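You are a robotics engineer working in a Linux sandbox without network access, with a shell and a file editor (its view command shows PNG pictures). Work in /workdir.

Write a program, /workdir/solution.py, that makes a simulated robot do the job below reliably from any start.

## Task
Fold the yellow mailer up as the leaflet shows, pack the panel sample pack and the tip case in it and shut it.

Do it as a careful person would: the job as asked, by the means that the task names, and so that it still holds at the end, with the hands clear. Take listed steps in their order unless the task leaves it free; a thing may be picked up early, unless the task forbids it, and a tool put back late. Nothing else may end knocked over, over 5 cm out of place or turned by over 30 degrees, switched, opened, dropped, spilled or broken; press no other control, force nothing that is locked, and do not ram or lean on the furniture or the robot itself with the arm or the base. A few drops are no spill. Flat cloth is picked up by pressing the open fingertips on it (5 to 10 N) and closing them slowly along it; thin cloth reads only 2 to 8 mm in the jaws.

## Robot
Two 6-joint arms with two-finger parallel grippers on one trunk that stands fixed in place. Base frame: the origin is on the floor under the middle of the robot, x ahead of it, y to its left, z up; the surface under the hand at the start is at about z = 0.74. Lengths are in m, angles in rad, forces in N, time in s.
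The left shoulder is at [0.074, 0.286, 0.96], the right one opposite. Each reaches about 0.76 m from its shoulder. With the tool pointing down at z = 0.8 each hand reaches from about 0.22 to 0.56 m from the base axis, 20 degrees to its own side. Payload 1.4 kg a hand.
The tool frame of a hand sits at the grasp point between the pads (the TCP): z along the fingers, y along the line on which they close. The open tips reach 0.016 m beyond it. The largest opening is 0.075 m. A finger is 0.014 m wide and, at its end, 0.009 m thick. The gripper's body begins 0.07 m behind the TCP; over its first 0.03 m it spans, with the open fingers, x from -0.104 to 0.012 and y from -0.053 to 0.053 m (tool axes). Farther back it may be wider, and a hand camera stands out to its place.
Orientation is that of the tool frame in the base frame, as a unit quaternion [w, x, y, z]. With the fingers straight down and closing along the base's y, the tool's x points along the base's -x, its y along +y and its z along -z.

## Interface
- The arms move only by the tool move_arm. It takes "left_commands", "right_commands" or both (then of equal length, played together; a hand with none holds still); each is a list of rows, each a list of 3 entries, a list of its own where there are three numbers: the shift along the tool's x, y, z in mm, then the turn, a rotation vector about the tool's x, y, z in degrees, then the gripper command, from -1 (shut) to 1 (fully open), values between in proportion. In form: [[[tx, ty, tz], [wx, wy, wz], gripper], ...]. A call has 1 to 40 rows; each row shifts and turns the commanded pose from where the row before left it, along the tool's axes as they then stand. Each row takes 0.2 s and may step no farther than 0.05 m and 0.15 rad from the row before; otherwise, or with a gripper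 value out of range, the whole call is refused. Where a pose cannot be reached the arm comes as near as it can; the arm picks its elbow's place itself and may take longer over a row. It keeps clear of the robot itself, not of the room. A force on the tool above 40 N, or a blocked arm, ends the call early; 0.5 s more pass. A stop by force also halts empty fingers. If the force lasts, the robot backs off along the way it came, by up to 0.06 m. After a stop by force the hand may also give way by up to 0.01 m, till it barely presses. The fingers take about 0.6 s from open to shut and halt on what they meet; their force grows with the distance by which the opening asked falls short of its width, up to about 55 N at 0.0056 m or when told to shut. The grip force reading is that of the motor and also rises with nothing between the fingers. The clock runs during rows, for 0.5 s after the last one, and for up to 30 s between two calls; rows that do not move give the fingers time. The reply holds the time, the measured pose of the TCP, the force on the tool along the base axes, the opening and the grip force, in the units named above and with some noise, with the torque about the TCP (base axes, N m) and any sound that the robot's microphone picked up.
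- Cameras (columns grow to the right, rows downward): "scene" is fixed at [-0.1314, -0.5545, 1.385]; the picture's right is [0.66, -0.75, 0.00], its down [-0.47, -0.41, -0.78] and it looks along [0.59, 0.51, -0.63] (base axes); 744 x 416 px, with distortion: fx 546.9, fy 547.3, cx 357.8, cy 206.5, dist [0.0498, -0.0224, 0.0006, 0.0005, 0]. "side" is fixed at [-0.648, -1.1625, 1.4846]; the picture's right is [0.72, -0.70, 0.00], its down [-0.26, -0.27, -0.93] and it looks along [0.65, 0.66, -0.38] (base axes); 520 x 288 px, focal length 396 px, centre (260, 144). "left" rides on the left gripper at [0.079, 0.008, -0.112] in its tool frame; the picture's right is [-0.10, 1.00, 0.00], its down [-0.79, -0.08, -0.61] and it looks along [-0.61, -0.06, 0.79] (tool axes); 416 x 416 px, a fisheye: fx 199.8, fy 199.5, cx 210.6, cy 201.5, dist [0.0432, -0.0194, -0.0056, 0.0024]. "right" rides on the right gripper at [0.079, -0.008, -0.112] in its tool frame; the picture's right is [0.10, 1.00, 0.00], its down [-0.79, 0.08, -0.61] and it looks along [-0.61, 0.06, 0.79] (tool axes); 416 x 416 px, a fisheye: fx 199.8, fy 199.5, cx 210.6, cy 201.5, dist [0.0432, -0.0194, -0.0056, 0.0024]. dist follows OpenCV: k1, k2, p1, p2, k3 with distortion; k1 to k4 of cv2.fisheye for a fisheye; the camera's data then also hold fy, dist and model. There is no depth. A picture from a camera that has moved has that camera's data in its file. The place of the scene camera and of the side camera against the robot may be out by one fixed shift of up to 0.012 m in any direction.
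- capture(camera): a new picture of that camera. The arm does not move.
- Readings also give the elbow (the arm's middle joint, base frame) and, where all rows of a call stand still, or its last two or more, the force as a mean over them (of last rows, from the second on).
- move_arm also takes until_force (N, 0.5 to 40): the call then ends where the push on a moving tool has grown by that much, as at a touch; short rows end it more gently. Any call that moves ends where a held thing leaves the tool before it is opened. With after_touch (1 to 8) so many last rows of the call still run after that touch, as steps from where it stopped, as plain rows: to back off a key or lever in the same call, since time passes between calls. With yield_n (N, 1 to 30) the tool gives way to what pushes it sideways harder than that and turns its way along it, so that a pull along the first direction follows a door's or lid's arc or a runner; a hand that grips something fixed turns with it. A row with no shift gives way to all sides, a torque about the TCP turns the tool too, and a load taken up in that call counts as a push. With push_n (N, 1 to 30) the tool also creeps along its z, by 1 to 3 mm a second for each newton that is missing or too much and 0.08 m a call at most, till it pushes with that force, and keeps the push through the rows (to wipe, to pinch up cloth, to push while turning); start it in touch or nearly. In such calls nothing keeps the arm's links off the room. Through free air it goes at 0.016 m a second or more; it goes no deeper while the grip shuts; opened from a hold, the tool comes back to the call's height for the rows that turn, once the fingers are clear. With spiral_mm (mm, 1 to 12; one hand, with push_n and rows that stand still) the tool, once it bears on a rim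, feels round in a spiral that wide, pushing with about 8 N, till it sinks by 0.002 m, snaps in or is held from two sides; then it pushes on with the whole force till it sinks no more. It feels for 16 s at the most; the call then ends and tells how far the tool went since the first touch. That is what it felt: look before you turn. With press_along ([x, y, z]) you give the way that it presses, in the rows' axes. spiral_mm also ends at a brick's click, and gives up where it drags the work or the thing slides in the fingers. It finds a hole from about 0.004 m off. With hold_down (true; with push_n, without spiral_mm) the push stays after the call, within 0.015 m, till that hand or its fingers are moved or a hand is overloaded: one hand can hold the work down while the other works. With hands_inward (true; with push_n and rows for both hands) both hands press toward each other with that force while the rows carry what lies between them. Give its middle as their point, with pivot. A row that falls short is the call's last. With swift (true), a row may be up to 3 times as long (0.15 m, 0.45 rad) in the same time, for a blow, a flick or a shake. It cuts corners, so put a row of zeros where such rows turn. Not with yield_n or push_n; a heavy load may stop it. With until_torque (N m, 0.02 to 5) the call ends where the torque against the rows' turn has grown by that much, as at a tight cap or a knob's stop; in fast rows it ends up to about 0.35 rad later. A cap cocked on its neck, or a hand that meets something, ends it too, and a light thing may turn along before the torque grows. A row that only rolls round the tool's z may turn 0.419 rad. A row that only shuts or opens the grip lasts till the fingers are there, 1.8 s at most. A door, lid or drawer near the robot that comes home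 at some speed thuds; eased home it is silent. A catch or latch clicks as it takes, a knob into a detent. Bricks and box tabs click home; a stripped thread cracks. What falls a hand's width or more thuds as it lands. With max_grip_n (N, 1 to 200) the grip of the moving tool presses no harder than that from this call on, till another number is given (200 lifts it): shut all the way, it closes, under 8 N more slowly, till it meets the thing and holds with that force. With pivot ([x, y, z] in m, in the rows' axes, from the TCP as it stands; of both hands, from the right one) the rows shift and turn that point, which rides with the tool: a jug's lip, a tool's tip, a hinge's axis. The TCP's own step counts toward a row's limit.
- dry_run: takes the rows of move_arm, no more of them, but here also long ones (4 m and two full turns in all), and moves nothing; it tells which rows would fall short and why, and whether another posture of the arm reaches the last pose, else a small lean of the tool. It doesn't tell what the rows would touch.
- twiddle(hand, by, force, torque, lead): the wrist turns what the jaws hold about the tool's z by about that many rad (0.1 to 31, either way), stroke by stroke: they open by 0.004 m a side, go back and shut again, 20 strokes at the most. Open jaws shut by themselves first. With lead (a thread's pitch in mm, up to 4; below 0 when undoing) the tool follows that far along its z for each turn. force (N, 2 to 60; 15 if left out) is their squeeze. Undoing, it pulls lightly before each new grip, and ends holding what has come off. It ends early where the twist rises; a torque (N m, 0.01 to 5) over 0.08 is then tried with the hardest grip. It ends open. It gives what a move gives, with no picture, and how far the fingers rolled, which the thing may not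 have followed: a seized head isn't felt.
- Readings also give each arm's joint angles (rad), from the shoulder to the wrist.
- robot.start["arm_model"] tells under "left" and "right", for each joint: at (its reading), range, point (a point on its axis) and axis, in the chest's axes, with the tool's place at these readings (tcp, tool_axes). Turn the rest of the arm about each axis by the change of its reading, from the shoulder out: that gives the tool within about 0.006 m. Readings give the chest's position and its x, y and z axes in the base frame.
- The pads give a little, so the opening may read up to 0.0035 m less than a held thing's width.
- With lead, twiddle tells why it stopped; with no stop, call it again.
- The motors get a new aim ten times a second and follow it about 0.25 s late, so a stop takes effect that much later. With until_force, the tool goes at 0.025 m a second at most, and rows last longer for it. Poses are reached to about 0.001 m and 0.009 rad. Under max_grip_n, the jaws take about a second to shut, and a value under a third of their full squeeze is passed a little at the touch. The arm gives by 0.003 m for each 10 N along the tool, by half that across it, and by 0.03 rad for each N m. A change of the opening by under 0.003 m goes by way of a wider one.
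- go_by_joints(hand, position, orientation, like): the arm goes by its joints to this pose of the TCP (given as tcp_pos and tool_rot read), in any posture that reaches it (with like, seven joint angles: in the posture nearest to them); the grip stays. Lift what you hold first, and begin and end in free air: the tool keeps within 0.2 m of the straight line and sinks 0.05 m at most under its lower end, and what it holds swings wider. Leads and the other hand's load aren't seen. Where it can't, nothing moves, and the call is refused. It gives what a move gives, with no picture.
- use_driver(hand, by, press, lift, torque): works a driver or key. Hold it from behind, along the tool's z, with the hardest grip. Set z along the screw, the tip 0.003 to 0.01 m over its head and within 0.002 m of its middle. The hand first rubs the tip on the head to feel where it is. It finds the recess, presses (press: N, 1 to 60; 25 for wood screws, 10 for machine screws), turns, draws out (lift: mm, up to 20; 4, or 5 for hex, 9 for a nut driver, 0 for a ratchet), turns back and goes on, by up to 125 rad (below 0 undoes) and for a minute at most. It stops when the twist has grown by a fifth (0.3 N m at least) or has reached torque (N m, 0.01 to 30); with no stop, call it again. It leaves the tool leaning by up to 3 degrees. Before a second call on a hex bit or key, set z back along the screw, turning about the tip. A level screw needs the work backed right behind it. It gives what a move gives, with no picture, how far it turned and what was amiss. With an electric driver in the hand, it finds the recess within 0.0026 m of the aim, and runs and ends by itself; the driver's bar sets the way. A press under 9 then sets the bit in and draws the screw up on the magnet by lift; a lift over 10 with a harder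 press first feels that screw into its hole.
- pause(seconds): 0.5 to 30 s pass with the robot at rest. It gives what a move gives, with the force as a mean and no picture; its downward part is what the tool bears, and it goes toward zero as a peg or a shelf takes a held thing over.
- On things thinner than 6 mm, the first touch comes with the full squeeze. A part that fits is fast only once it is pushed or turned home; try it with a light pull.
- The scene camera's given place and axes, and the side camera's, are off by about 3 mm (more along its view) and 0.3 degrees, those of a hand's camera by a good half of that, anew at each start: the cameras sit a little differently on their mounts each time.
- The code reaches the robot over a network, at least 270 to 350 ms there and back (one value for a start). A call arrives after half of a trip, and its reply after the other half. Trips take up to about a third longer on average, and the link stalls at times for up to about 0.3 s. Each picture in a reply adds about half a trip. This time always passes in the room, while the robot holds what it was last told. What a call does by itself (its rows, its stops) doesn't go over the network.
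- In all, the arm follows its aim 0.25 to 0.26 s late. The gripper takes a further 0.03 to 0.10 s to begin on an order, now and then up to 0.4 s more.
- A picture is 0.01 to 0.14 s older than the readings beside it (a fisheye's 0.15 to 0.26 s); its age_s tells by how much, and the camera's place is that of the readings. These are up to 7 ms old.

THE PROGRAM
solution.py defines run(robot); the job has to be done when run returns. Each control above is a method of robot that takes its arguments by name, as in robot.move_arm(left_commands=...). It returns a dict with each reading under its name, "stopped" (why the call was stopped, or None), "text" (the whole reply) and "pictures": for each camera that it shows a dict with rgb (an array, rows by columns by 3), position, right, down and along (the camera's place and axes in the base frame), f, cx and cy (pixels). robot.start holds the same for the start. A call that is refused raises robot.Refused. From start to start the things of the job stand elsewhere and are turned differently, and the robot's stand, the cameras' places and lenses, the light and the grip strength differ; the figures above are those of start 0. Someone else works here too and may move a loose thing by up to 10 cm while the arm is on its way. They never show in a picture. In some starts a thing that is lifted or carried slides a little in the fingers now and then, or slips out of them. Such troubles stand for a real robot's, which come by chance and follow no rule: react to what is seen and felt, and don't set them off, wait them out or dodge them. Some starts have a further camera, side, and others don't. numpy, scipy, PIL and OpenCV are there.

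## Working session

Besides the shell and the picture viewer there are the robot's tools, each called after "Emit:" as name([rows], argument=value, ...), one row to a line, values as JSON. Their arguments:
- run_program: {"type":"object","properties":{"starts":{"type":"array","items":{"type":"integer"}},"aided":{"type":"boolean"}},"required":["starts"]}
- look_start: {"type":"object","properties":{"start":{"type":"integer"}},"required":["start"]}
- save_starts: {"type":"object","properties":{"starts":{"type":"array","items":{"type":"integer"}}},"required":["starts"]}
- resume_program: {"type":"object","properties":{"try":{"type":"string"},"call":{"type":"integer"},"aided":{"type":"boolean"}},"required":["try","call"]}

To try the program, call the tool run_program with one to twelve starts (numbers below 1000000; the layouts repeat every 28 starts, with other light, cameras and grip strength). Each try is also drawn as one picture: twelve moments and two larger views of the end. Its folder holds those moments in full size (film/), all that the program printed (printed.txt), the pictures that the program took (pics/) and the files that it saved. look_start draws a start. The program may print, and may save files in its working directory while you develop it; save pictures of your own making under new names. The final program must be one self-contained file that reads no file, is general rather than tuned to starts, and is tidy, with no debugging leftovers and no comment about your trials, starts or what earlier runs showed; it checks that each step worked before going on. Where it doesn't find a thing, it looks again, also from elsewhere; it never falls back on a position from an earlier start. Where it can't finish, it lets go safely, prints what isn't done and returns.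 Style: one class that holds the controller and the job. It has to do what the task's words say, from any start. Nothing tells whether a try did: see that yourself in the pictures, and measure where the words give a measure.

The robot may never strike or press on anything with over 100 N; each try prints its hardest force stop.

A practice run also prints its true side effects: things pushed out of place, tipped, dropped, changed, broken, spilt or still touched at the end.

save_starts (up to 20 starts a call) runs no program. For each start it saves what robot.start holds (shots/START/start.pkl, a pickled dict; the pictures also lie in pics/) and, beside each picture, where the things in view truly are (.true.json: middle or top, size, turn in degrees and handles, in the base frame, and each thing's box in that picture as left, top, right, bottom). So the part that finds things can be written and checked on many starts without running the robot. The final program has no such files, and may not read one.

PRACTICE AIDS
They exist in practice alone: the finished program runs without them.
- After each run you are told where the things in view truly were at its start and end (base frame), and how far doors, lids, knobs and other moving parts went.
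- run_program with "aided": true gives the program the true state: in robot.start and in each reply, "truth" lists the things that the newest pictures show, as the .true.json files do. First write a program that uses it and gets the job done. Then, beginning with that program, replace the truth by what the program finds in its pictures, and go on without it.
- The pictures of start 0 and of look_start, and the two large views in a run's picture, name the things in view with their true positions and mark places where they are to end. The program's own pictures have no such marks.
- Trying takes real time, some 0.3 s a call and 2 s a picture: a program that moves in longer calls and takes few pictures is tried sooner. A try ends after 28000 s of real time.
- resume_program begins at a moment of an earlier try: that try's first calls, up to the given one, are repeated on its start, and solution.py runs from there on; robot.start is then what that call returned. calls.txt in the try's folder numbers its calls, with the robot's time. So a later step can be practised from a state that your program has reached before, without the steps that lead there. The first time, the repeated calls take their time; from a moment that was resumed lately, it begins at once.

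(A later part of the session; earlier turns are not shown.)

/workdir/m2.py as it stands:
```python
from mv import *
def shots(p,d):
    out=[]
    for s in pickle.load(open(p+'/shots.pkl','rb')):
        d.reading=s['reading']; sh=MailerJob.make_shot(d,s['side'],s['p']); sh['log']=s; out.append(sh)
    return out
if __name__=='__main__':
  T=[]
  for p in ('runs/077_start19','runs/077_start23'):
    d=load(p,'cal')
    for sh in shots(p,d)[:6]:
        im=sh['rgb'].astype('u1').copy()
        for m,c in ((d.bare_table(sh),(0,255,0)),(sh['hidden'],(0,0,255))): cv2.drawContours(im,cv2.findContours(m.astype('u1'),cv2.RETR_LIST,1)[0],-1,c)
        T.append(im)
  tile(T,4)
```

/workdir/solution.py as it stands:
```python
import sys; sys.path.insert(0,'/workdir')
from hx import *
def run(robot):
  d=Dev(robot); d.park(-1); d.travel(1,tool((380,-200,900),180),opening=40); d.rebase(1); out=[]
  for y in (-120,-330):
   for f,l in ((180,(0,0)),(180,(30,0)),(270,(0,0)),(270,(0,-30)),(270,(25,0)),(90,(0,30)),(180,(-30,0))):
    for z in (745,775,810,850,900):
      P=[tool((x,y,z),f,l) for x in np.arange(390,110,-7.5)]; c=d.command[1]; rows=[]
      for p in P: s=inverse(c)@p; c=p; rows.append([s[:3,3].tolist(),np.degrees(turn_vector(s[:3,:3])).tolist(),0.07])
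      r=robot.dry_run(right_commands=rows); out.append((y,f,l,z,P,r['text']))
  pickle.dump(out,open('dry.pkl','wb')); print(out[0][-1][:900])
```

```bash
cd /workdir; cat last.sh mk.sh; cat m6.py; cat mv.py; ls runs | tail -30; cat runs/074_start24/*.py 2>/dev/null | head -50; ls runs/074_start24
```

```text
#!/bin/bash
# print the part of the latest run's log that the tool reply cuts off
f=$(ls -d /workdir/runs/* | tail -1)/printed.txt; n=$(stat -c %s $f); if [ $n -gt 1900 ]; then head -c $((n-1700)) $f | cut -c1-${1:-170}; fi; echo; date
#!/bin/bash
cat /workdir/src/*.py > /workdir/job.py
from m2 import *
T=[]
for p in sorted(glob.glob('runs/%s*'%sys.argv[1])):
    d=load(p,'cal')
    if not hasattr(d,'table_colour'): d.table_colour={}; d.items={}; S=shots(p,d); d.map_table(S); d.note_items(S); d.map_table(S)
    items=d.items; d.items={}; print(p[5:],d.state[BOX]); bx=[]
    lv=[(d.ease(s,np.array([d.at((x,-83,0),f),d.at((x,-65,22),f,(0,45)),d.at((x,-83,70),f)])).min().round(),s,x,f) for s in (1,-1) for x in (-55,-35,35,55) for f in (0,180)]; print('  lever',max(lv))
    for s in (1,-1):
      for e in (1,-1):
        t0=time.time(); c,r,w=d.route(s,tool((50*e,-54,24),90-90*e),lambda pl:d.fitness('book',s,pl)); print('  ',s,e,'cost%.0f room%.0f'%(c,r),len(w),w[-1] if w else '',round(time.time()-t0,1))
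        if s==e and w: st=d.state.copy(); st[BOX]=w[-1]; bx.append((st,(0,255,0) if s>0 else (255,120,120)))
    d.items=items; T.append(draw(d,bx)); d.items={}
    G=lattice(np.arange(240,500,15),np.arange(-400,140,20),d.state[BOX][2],np.arange(-150,-29,10)).reshape(-1,4)
    for n,a in (('back',62),('front',85)): d.expect(n,a,1)
    o='  '
    for step in STEPS:
      if step=='pack':
        for e in '+-':
          for n in ('outer','top','inner','front ear','back ear'): d.expect(n+e,90,1)
        d.expect('back',85,1)
      if step!='book':
       for s in (1,-1): r,c=d.fitness(step,s,G); k=c.argmin(); o+=f' {step}{END[s]} {r[k]:.0f}{tuple(G[k,[0,1,3]].astype(int).tolist())}n{(r>6).sum()}'
    print(o)
tile(T)
"map views: mv.py RUN mark"
from hx import *
def load(path,mark):
    m=pickle.load(open(path+'/marks.pkl','rb'))[mark]; d=Dev.__new__(Dev); d.__dict__.update(copy.deepcopy(m['d'])); d.build_card_model(); d.m=m; d.robot=types.SimpleNamespace(ang=m['ang'],things=m['things'],n=m['n']); return d
def draw(d,boxes=(),k=2):
    im=np.zeros(d.clutter.shape+(3,),'u1'); im[d.support>0]=(90,120,100); im[d.clutter<0]=(200,200,200); im=cv2.resize(im,None,fx=k,fy=k,interpolation=0)
    px=lambda q:np.int32(((np.asarray(q)[...,:2]-MAP_CORNER)/MAP_STEP+.5)*k)
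    for n,o in d.walls: t=np.array([-n[1],n[0]]); cv2.line(im,px(n*o+t*2000),px(n*o-t*2000),(255,0,255))
    for nm,P in d.items.items(): cv2.fillPoly(im,[px(apply(P,np.array([(1,1,0),(-1,1,0),(-1,-1,0),(1,-1,0)])*ITEMS[nm]/2))],(255,0,0) if nm[0]=='t' else (0,0,255))
    for st,col in ((d.state,(255,220,0)),*boxes):
        F=d.panel_frames(st)
        for i,pn in enumerate(PANELS.values()): cv2.polylines(im,[px(apply(d.box(st)@F[i],np.c_[pn[3],np.zeros(len(pn[3]))]))],True,col)
    cv2.line(im,px((165,-440)),px((165,440)),(0,255,255))
    return np.ascontiguousarray(im.transpose(1,0,2)[::-1,::-1])
def tile(T,n=3):
    while len(T)%n: T.append(T[0]*0)
    cv2.imwrite('v/a.png',np.vstack([np.hstack(T[i:i+n]) for i in range(0,len(T),n)])[...,::-1])
if __name__=='__main__':
    T=[]
    for mark in sys.argv[2:]:
      for p in sorted(glob.glob(f'runs/{sys.argv[1]}*')):
        d=load(p,mark); T.append(draw(d)); o=p[5:]+' '+mark
        for nm,P in d.items.items():
            t=d.m['things']['tip case' if nm[0]=='t' else 'panel sample pack']; g=getattr(d,'gauge',np.zeros(4))
            o+=f" {nm} {P[:2,3]+g[:2]-np.array(t['centre'][:2])*1000} {(np.degrees(np.arctan2(P[1,0],P[0,0]))-t['yaw']+90)%180-90:.0f}"
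        print(o,[(round(np.degrees(np.arctan2(n[1],n[0]))),round(v)) for n,v in d.walls])
    tile(T)
051_start24
052_start24
053_start24
054_start24
055_start24
056_start24
057_start24
058_start24
059_start24
060_start24
061_start24
062_start24
063_start24
064_start24
065_start24
066_start24
067_start24
068_start24
069_start24
070_start24
071_start24
072_start24
073_start24
074_start24
075_start24
076_start24
077_start19
077_start2
077_start23
078_start24
import sys; sys.path.insert(0,'/workdir')
from hx import *
def run(robot):
  d=Dev(robot,'062','open'); d.oracle=1
  try:
    d.shut_lid(1); d.wait(20); d.note('later'); d.mark('shut')
  finally: d.save()
calls.txt
film
film.png
marks.pkl
pics
printed.txt
shots.pkl
solution.py
```

View /workdir/start0/pics/000_scene.png

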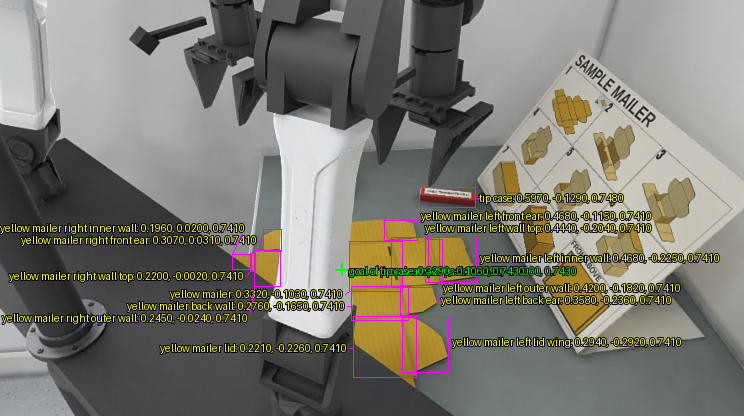

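```bash
cd /workdir && for r in 047 048 050 058 059 076; do echo "#### $r"; cat runs/${r}_start24/solution.py | tail -n +3; done; echo; cat runs/047_start24/printed.txt | cut -c1-150
```

```text
#### 047
def run(robot):
  d=Dev(robot,'045','carried')
  try:
    d.crease_back(1); d.est(); d.mark('booked')
    d.release_front(1); d.expect('front',49,5); d.box_may_have_moved(3,2); d.look(1); d.note('free'); d.est(); d.mark('B')
  finally: d.save()
#### 048
def run(robot):
  d=Dev(robot,'045','carried')
  try:
    d.crease_back(1); d.est(); d.mark('booked')
    d.release_front(1); d.expect('front',40,8); d.box_may_have_moved(3,2); d.look(1); d.note('free'); d.est(); d.mark('B')
    for k in range(3): d.wait(30); d.note('later')
  finally: d.save()
#### 050
def up(g,h): return frame(place=UP*h)@g
def run(robot):
  d=Dev(robot,'048','B')
  try:
    d.travel(1,d.at((120,-60,130),0,(25,0)),opening=0)
    d.hold(-1,(-62,22),180,(-30,-8),12); d.note('H',-1)
    T=lambda a,y=-99,gap=0:d.touching('front',{'front':a},(55,y),0,(30,0),gap)
    a=d.angle('front'); g=T(a,-112,8)
    d.travel(1,up(g,60)); d.look(1); g=T(a,-112,8); d.move(1,g); d.note('behind',1)
    d.move(1,T(a+10,-108),T(70,-104),T(90),T(110),T(125),T(140),step=6); d.note('140',1)
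    d.move(1,T(155),T(170),step=6); d.note('170',1)
    d.stay(1,8,push_n=6,press_along=d.downward(1)); d.note('pressed',1)
    d.wait(10)
    d.rebase(1); d.move(1,T(120),T(90),T(60,-108,5),up(T(60,-108,5),60)); d.expect('front',72,8); d.look(1); d.note('F',1); d.est(); d.mark('F')
    for nm,sg,ln in (('back',1,(35,-15)),('front',-1,(30,0))):
      w0=d.angle(nm)
      E=lambda a,w,gap=0:d.touching(nm+' ear+',{nm+' ear+':a,nm:w},(120,84*sg),0,ln,gap)
      g=E(0,w0,8); o=frame(place=d.box()[:3,0]*45)@g
      d.travel(1,up(o,70)); d.look(1); d.move(1,o,g); d.note(nm,1)
      d.move(1,E(5,80),E(20,88),E(45,90),step=6); d.note('45',1)
      d.move(1,E(70,85),E(90,75),step=6); d.note('90',1)
      d.move(1,E(115,68),E(140,60),step=6); d.note('140',1)
      d.move(1,E(170,55),step=6); d.note('170',1)
      d.move(1,E(120,66),E(90,70),E(60,70,4),step=8); d.rise(1,110); d.expect(nm+' ear+',72,10); d.expect(nm,w0,5); d.look(1); d.note('done',1); d.est()
    d.mark('ears+')
  finally: d.save()
#### 058
def run(robot):
  d=Dev(robot,'057','side')
  try:
    d.watch(1,{'outer+':(90,1),'top+':(80,5),'inner+':(100,5),'back':(90,2)},6,2); d.est()
    P=lambda z,x=83:d.at((x,-8,z),-90,(0,-33))
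    d.move(1,P(85),opening=0); d.move(1,P(70)); d.settle(1,P(70))
    for f in (4,10,20):
      d.stay(1,7,push_n=f,press_along=d.downward(1)); d.note('press%d'%f,1)
    d.rise(1,85); d.note('off',1)
    d.move(1,(P(85,85),36)); d.move(1,P(30,85)); d.settle(1,P(30,85)); d.play({1:[(d.command[1],0)]*4},max_grip_n=200); d.note('gripped',1)
    d.unhand(-1,32,60); d.rise(-1,130); d.watch(-1,{'back':(88,3),'back ear-':(90,5)}); d.note('Lfree',-1); d.est(); d.mark('swap')
    d.roll_side(-1); J=d.jaws; del d.jaws; d.mark('F2')
    d.rebase(-1); z=13
    d.move(-1,J(89.5,z,0,20,1),J(89.5,z,0,10,1),step=1.5,max_grip_n=200); d.note('10',-1)
    d.play({-1:[(d.command[-1],0)]*5}); d.note('shut',-1)
    d.move(-1,J(89.5,z-8,0,0,1),step=1.5,opening=0); d.note('down',-1)
    d.move(-1,J(89.5,z-5,0,14,1),step=1.5); d.stay(-1,3); d.note('14',-1)
    d.move(-1,J(89.5,z,0,28,1),step=1.5); d.note('28',-1); d.mark('side2')
  finally: d.save()
#### 059
def run(robot):
  d=Dev(robot,'058','side2'); d.watch=lambda side,*a,**k:(d.snap(side),d.truth()); d.look=lambda side:d.truth()
  try:
    d.truth(); d.seat_side(-1); d.note('seated',-1)
    d.grip_wall(-1); d.unhand(1,36,60); d.rise(1,130); d.park(1); del d.watch,d.look; d.mark('walls'); d.watch=lambda side,*a,**k:(d.snap(side),d.truth()); d.look=lambda side:d.truth()
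    d.carry(-1,(350,-160,-115)); d.fold_wing(1)
    d.travel(1,d.at((130,-30,130),-90,(0,-33))); d.grip_wall(1); d.unhand(-1,36,60); d.rise(-1,130); d.travel(-1,d.at((-150,-20,150),-135,(-30,-20)))
    d.carry(1,(345,-155,-77)); d.grip_lid(-1); d.note('lid',-1); d.unhand(1,36,60); d.rise(1,130); d.move(1,d.at((140,-30,170),-50,(20,-20)))
    del d.watch,d.look; d.mark('lid'); d.watch=lambda side,*a,**k:(d.snap(side),d.truth()); d.look=lambda side:d.truth()
    d.fold_tuck(1)
    d.move(1,d.at((140,-30,170),-50,(20,-20))); d.grip_wall(1,-25,42); d.unhand(-1,36,90); d.fold_wing(-1,66)
    del d.watch,d.look; d.mark('flaps')
  finally: d.save()
#### 076
def run(robot):
  d=Dev(robot,'075','again'); d.oracle=1
  def jaws(place,pitch,opening): return d.box()@frame(turn((np.radians(pitch),0,0)),place)@tool((0,-opening/2,3),0,(25,0)),opening
  def down():
    d.look(1); d.rebase(1)
    d.move(1,jaws((0,-22,95),20,60),jaws((0,-22,64),20,60),step=5)
    d.stay(1,12,push_n=6,press_along=d.downward(1)); d.stay(1,6,push_n=14,press_along=d.downward(1)); d.note('14N',1)
  try:
    d.wait(30); d.note('stays',1)
    down()
    for k in range(4): d.wait(30)
    d.rise(1,110); d.note('after120',1)
    down()
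    c=d.command[1]; d.play({1:[(c@frame(place=(0,-(60-w)/2+(60-w)*.2,0)),w) for w in (54,48,44,40,36,36,36)]}); d.note('pinch',1)
    d.wait(10); d.rebase(1); p=d.true_pose(1)
    d.move(1,raised(p,8),(raised(p,14)@frame(place=(0,6,0)),50),raised(p,60),step=3); d.note('free',1)
    d.wait(30); d.note('later',1)
  finally: d.save()

H w0 g39 #118 tip[-58  93   3] ln[-40  11] F[-6 -1 18] dB[0 1 0] tilt1 
swing106 [  5.  57. 105.] w3 g18 #120 tip[ 55  62 123] ln[-1 15] F[ 0 -7  8] dB[ 3 55  3] tilt87 B=86 F=20
pressed w3 g18 #122 tip[ 55  63 123] ln[-1 15] F[ 0 -6 10] dB[ 3 55  3] tilt87 
Hoff w3 g17 #125 tip[ 55  62 123] ln[-1 15] F[ 0 -2 10] dB[ 2 56  2] tilt86 
swing128 [  2. 107.  96.] w3 g16 #127 tip[ 52 111 115] ln[-1 11] F[ 2 -3  7] dB[ 1 84  2] tilt115 B=115 F=-14
swing152 [  1. 148.  65.] w3 g17 #129 tip[ 51 152  84] ln[-1  8] F[ 0  1 15] dB[  1 105   2] tilt144 o+=-3 B=139 lid=5 F=-46
swing115 [  1.  95. 101.] w3 g17 #131 tip[ 51  99 120] ln[-1 10] F[-2  4  2] dB[ 2 78  2] tilt109 B=109 F=-9
swing85 [  4.  48. 103.] w3 g17 #134 tip[ 54  47 123] ln[-1 -6] F[-1  2 15] dB[ 3 54  2] tilt84 B=84
swing55 [  7. -10.  80.] w3 g17 #136 tip[ 56 -15  99] ln[ -1 -19] F[-2  0  4] dB[ 4 23  2] tilt49 B=62 F=22
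swing30 [  4. -36.  52.] w3 g17 #138 tip[ 54 -39  71] ln[ -1 -11] F[ 3 -2  2] dB[ 2 10  1] tilt30 F=48
swing8 [  6. -51.  13.] w3 g17 #140 tip[ 56 -51  32] ln[-1 -1] F[ 0 -1  2] dB[3 2 1] tilt8 F=80
   est-true B:69/62 F:89/80
== booked call 141 t 252
free #145 F=37
   est-true 
== B call 145 t 257
```

```bash
cd /workdir && cat runs/041_start24/printed.txt | cut -c1-150 | tail -40; cat runs/045_start24/printed.txt | cut -c1-150 | head -12; tail -n +3 runs/045_start24/solution.py; tail -n +3 runs/077_start2/solution.py; cat r2.py | head -50
```

```text
down w59 g0 #41 tip[  33 -113   -2] ln[ 0 -2] F[-1 -1 24] 
shut w58 g8 #43 tip[  35 -113   -3] ln[ 0 -2] F[-2 -1 24] 
roll w57 g13 #45 tip[  34 -111   13] ln[-1 12] F[-1 -1 26] F=15
roll w56 g8 #47 tip[  34 -108   29] ln[-1 29] F[-1  4 24] F=32
roll w29 g0 #49 tip[ 31 -96  37] ln[-1 44] F[ 1  7 12] dB[-1 -6  0] tilt0 F=11
released #53 
   est-true 
== r0 call 53 t 112
down w62 g0 #61 tip[  34 -117   -2] ln[ 0 -2] F[ 1  2 18] 
shut w57 g7 #63 tip[  35 -117   -2] ln[ 0 -2] F[-3 -1 18] 
roll w56 g9 #65 tip[  36 -112   11] ln[-1 12] F[-1  0 25] dB[-1 -3  1] tilt0 F=25
roll w54 g10 #67 tip[  36 -109   28] ln[-2 28] F[-2  6 23] dB[-1 -3  1] tilt0 F=42
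roll w51 g10 #69 tip[  33 -101   43] ln[-2 44] F[ 1  7 20] dB[-1 -3  0] tilt0 F=58
released #73 F=26
   est-true 
== r1 call 73 t 143
down w58 g0 #82 tip[  35 -112   -2] ln[-1 -2] F[ 1  0 16] 
shut w48 g5 #84 tip[  38 -110   -4] ln[-1 -3] F[-2  0 24] F=32
roll w47 g8 #86 tip[  38 -104   10] ln[-2 12] F[-4  3 26] F=49
roll w44 g9 #88 tip[ 36 -99  23] ln[-2 28] F[-1  6 24] F=67
roll w40 g7 #90 tip[ 34 -90  35] ln[-2 43] F[-4 13 18] F=88
released #94 F=44
   est-true 
== r2 call 94 t 171
down w46 g0 #103 tip[  35 -100   -3] ln[ 0 -3] F[ 0 -1 18] 
shut w41 g6 #105 tip[ 35 -99  -3] ln[-1 -3] F[-1  1 26] 
roll w22 g5 #107 tip[ 38 -88   4] ln[-1 10] F[-2  3 24] F=83
released #111 F=45
   est-true 
== r3 call 111 t 197
astride w66 g0 #99 tip[ 49 -69   7] ln[0 0] F[ 0 -1  1] F=40
gripped w2 g17 #105 tip[ 50 -54  19] ln[0 0] F[ 2 -1  2] dB[ 0 -1  1] tilt1 F=89
   est-true 
carried w3 g17 #108 tip[ 50 -55  19] ln[ 0 -1] F[0 0 3] dB[1 2 0] tilt1 
   est-true 
== carried call 108 t 198
H w0 g38 #118 tip[-58  87   4] ln[-40   7] F[-6  1 16] dB[0 1 1] tilt1 
swing70 w3 g17 #120 tip[ 53  15 115] ln[-1 11] F[ 3 -5 -2] dB[ 3 34  3] tilt62 B=62 F=38
Hoff w2 g17 #123 tip[ 48  19 114] ln[ 0 10] F[ 1 -2 -1] dB[-6 52  3] tilt47 B=39 F=53
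swing90 w2 g17 #125 tip[ 45  55 120] ln[ 0 10] F[ 1 -4 -1] dB[-8 88  2] tilt47 B=38
swing110 w2 g17 #127 tip[ 44  92 113] ln[ 0 10] F[ 2 -5 -1] dB[-10 126   2] tilt45 F=54
swing130 w2 g17 #129 tip[ 46 121  95] ln[ 0 10] F[ 2 -5  0] dB[ -8 157   3] tilt42 F=58
def run(robot):
  d=Dev(robot,'041','r2')
  try:
    d.grip_front(1); d.est()
    d.carry(1,(325,-135,-100)); d.note('carried',1); d.est(); d.mark('carried')
    d.crease_back(1); d.est(); d.mark('booked')
    d.release_front(1); d.expect('front',49,5); d.box_may_have_moved(3,2); d.look(1); d.note('free'); d.est(); d.mark('B')
  finally: d.save()
def run(robot):
  d=Dev(robot); d.keep=[]
  try:
    s=d.survey(); print('box',d.state[BOX],d.truebox()); d.mark('survey')
    s+=d.calibrate(); d.gauge=d.truebox()-d.state[BOX]; print('gauge',d.gauge,len(s)); d.note_items(s); d.map_table(s); d.mark('cal')
  finally: d.save()
from design import *
import json,itertools
def things(n):
    o={}
    for f in glob.glob(f'shots/{n}/pics/*.true.json'):
        for x in json.load(open(f))['things']: o[x['name']]=x
    return o
for n in range(28):
    if n==7: continue
    t=things(n); o=f'{n:2d}'
    for name,offs in (('tip case',(0,-15,15,-38,38)),('panel sample pack',(0,-15,15))):
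        if name not in t: o+=' none'; continue
        it=t[name]; P=planar(it['centre'][0]*1000,it['centre'][1]*1000,740,it['yaw']); best=[]
        for side in (1,-1):
            C=list(itertools.product((0,180),offs,range(-45,46,5),range(-15,16,5)))
            G=np.array([P@tool((off,0,4),f,(a,c)) for f,off,a,c in C]); q=J.postures(side,G); lo,hi=J.arms[side]['range'].T
            m=np.degrees(np.minimum(q-lo,hi-q)); pts=np.vstack(J.hand_parts(side,60)[4:]); W=np.einsum('nij,pj->npi',G[:,:3,:3],pts)+G[:,None,:3,3]
            ok=(m.min(1)>3.5)&(np.degrees(J.linkage(side,G)[0][:,2])>13)&(W[...,2].min(1)>752)
            cost=np.array([abs(off)*.6+abs(a)*.5+abs(c)*2 for f,off,a,c in C]); cost[~ok]=999; k=cost.argmin()
            best.append((cost[k],HAND[side][0],C[k][1:],int((W[k,:,0]+W[k,:,1]).max()-P[0,3]-P[1,3])))
        b=min(best); o+=f" | {name[:3]} ({P[0,3]:.0f},{P[1,3]:.0f},{it['yaw']:.0f}) s{P[0,3]+P[1,3]:.0f} "+(f'{b[1]} {b[2]} over{b[3]}' if b[0]<999 else 'NONE')
    print(o)
```

```bash
cd /workdir && cat runs/*/printed.txt | grep -h "STOP\|SHORT" | sed 's/#[0-9]*//; s/[0-9.]\+/N/g' | sort | uniq -c | sort -rn | head -14 | cut -c1-200; grep -l "left the tool" runs/*/printed.txt | tr '\n' ' '; echo; grep -h -B1 "left the tool" runs/0[4-7]*/printed.txt | cut -c1-140 | head -20; grep -h "reach" runs/078*/printed.txt runs/028*/printed.txt | head -3 | cut -c1-300; python3 r2.py | cut -c1-150
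```

```text
     15   SHORT right row N (row N: the arm would meet the robot's body; short by N m and N rad)
     14   STOP stopped in row N (right hand): the force on the tool passed its limit at N N (the readings are from after the
      9   SHORT left  row N (row N: joint N at its end (N is at the shoulder); short by N m and N rad)
      7   SHORT left  row N (row N: the arm would meet the other arm; short by N m and N rad)
      6   STOP stopped in row N (right hand): the held thing left the tool; the commanded pose is now the measured one
      6   STOP stopped in row N (right hand): the force on the tool passed its limit at N N (the readings are from after th
      6   SHORT left  row N (row N: the arm would meet the robot's body; short by N m and N rad)
      5 STOP stopped in row N (right hand): the force on the tool changed by as muc
      5   STOP stopped in row N (left hand): the force on the tool passed its limit at N N (the readings are from after the 
      3 STOP stopped in row N (right hand): the force on the tool passed its limit 
      3   STOP stopped in row N (left hand): the arm was blocked (forearm on something outside); the commanded pose is now t
      3   SHORT right row N (row N: the arm would meet the other arm; short by N m and N rad)
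      2 STOP stopped in row N (right hand): the force on the tool changed by as much as was asked; the commanded pose now lies on the row's line, as far along as the tool got
      2 SHORT row N (row N: the arm would meet the robot's body; short by N m and N rad)
runs/014_start6/printed.txt runs/037_start24/printed.txt runs/057_start24/printed.txt runs/058_start24/printed.txt runs/065_start24/printed.txt runs/073_start24/printed.txt runs/074_start24/printed.txt 
28 w28 g1 #327 tip[ 77 -11  16] ln[ -1 -33] F[ 1  0 -3] dB[ 5  6 -2] tilt1 o+=89 t+=75 i+=86
  STOP#328 stopped in row 7 (right hand): the held thing left the tool; the commanded pose is now the measured one
--
== F2 call 382 t 739
  STOP#383 stopped in row 10 (left hand): the held thing left the tool; the commanded pose is now the measured one
--
tuck115 w36 g3 #532 tip[  9  41 147] ln[31  7] F[ 1 -1  9] dB[0 0 0] tilt3 t+=88 lid=11 tuck=116
  STOP#533 stopped in row 4 (right hand): the held thing left the tool; the commanded pose is now the measured one
tuck140 w33 g2 #534 tip[  7  43 136] ln[31  6] F[2 5 3] dB[0 5 0] tilt19 lid=42
  STOP#535 stopped in row 8 (right hand): the held thing left the tool; the commanded pose is now the measured one
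--
e36 w32 g3 #537 tip[ -1 -22 103] ln[ 29 -31] F[-1 -1  2] lid=56
  STOP#538 stopped in row 1 (right hand): the held thing left the tool; the commanded pose is now the measured one
--
e48 w32 g4 #536 tip[ -1 -13 120] ln[ 26 -20] F[ 0 -1  6] B=89 lid=40 tuck=116
  STOP#538 stopped in row 1 (right hand): the held thing left the tool; the commanded pose is now the measured one
e36 w32 g2 #539 tip[  0 -22 103] ln[ 29 -32] F[1 0 2] dB[0 4 0] tilt0 lid=54
  STOP#540 stopped in row 1 (right hand): the held thing left the tool; the commanded pose is now the measured one
right hand would fall short: row 31, 32, 33, 34, 35, 36, 37, 38 (row 31: the arm would meet the robot's body; short by 0.008 m and 0.0 rad; no clear posture reaches the last pose from here)
{'stopped': None, 'text': "right hand would fall short: row 16, 17, 18, 19, 20, 21, 22, 23, 24, 25, 26, 27, 28, 29, 30, 31, 32, 33, 34, 35, 36, 37, 38, 39, 40 (row 16: the arm would meet the robot's body; short by 0.008 m and 0.0 rad; no clear posture reaches the last pose from here)", 'right hand w
{'stopped': None, 'text': "right hand would fall short: row 34, 35, 36, 37, 38, 39, 40 (row 34: the arm would meet the robot's body; short by 0.004 m and 0.0 rad; no clear posture reaches the last pose from here)", 'right hand would fall short': "row 34, 35, 36, 37, 38, 39, 40 (row 34: the arm would
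 0 | tip (597,-129,121) s468 r (0, 5, 5) over100 | pan (489,55,30) s544 l (0, 0, 0) over161
 1 | tip (505,-25,100) s480 r (0, 0, 0) over84 | pan (623,-5,-141) s618 r (0, 35, 0) over58
 2 | tip (451,-114,148) s337 r (0, 0, 0) over106 | pan (328,-32,83) s296 l (0, 0, 0) over126
 3 | tip (634,-64,105) s570 l (15, 45, 10) over140 | pan (449,-22,42) s427 l (0, 0, 0) over136
 4 | tip (490,281,-126) s771 l (0, 0, 0) over156 | pan (350,218,174) s568 l (0, 0, 0) over150
 5 | tip (578,113,145) s691 l (0, 15, 0) over93 | pan (520,70,154) s590 l (0, 10, 0) over111
 6 | tip (482,252,-38) s734 l (0, 0, 0) over92 | pan (323,189,59) s512 l (0, 0, 0) over139
 8 | tip (466,27,135) s493 r (0, 0, 0) over74 | pan (571,-202,76) s369 r (0, 0, 0) over120
 9 | tip (663,-67,39) s596 r (0, -40, 0) over42 | pan (489,114,-43) s603 l (0, 0, 0) over80
10 | tip (571,-113,89) s458 r (0, 0, 0) over103 | pan (421,41,19) s462 l (0, 0, 0) over165
11 | tip (684,-50,-174) s634 r (0, 45, 0) over61 | pan (507,83,-157) s590 l (0, 0, 0) over164
12 | tip (537,1,105) s538 l (0, 20, 0) over127 | pan (386,10,-131) s396 l (0, 0, 0) over151
13 | tip (615,28,167) s643 l (0, 30, 0) over98 | pan (581,-87,-70) s494 r (0, 0, -10) over109
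14 | tip (659,-73,156) s586 r (15, 45, 0) over68 | pan (531,-33,-98) s498 r (0, 15, 0) over133
15 | tip (583,-118,-136) s465 r (0, 20, 0) over97 | pan (375,59,-88) s434 l (0, 0, 0) over115
16 | tip (524,-39,-121) s485 r (0, 15, 0) over125 | pan (489,72,-80) s561 l (0, 0, 0) over103
17 | tip (649,-110,110) s539 l (38, 45, 15) over122 | pan (494,61,113) s555 l (0, 0, 0) over79
18 | tip (557,-6,-94) s551 l (0, -25, 0) over207 | pan (445,128,-23) s573 l (0, 0, 0) over124
19 | tip (562,352,23) s914 l (0, -5, 0) over154 | pan (506,271,-19) s777 l (0, 0, 0) over131
20 | tip (554,-124,-175) s430 r (0, 10, 0) over142 | pan (465,-54,54) s411 r (0, 0, 0) over156
21 | tip (329,-4,-165) s325 l (0, 0, 0) over164 | pan (477,-65,-57) s412 r (0, 0, 0) over103
22 | tip (350,63,-68) s413 l (0, 0, 0) over81 | pan (544,-98,53) s446 r (0, -10, 0) over132
23 | tip (492,32,39) s524 l (0, 0, 0) over135 | pan (584,-87,38) s497 r (0, -20, 0) over105
24 | tip (737,-101,7) s636 r (-38, -45, 0) over17 | pan (550,115,170) s665 l (0, 10, 0) over132
25 | tip (669,11,-128) s680 r (15, 45, -5) over1 | pan (621,90,174) s711 l (0, 30, 0) over100
26 | tip (552,-100,-139) s452 r (0, 10, 0) over128 | pan (472,-32,-151) s440 l (0, 0, 0) over132
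27 | tip (600,-97,159) s503 r (0, 25, 0) over101 | pan (520,-19,-46) s501 r (0, 0, 0) over77
```

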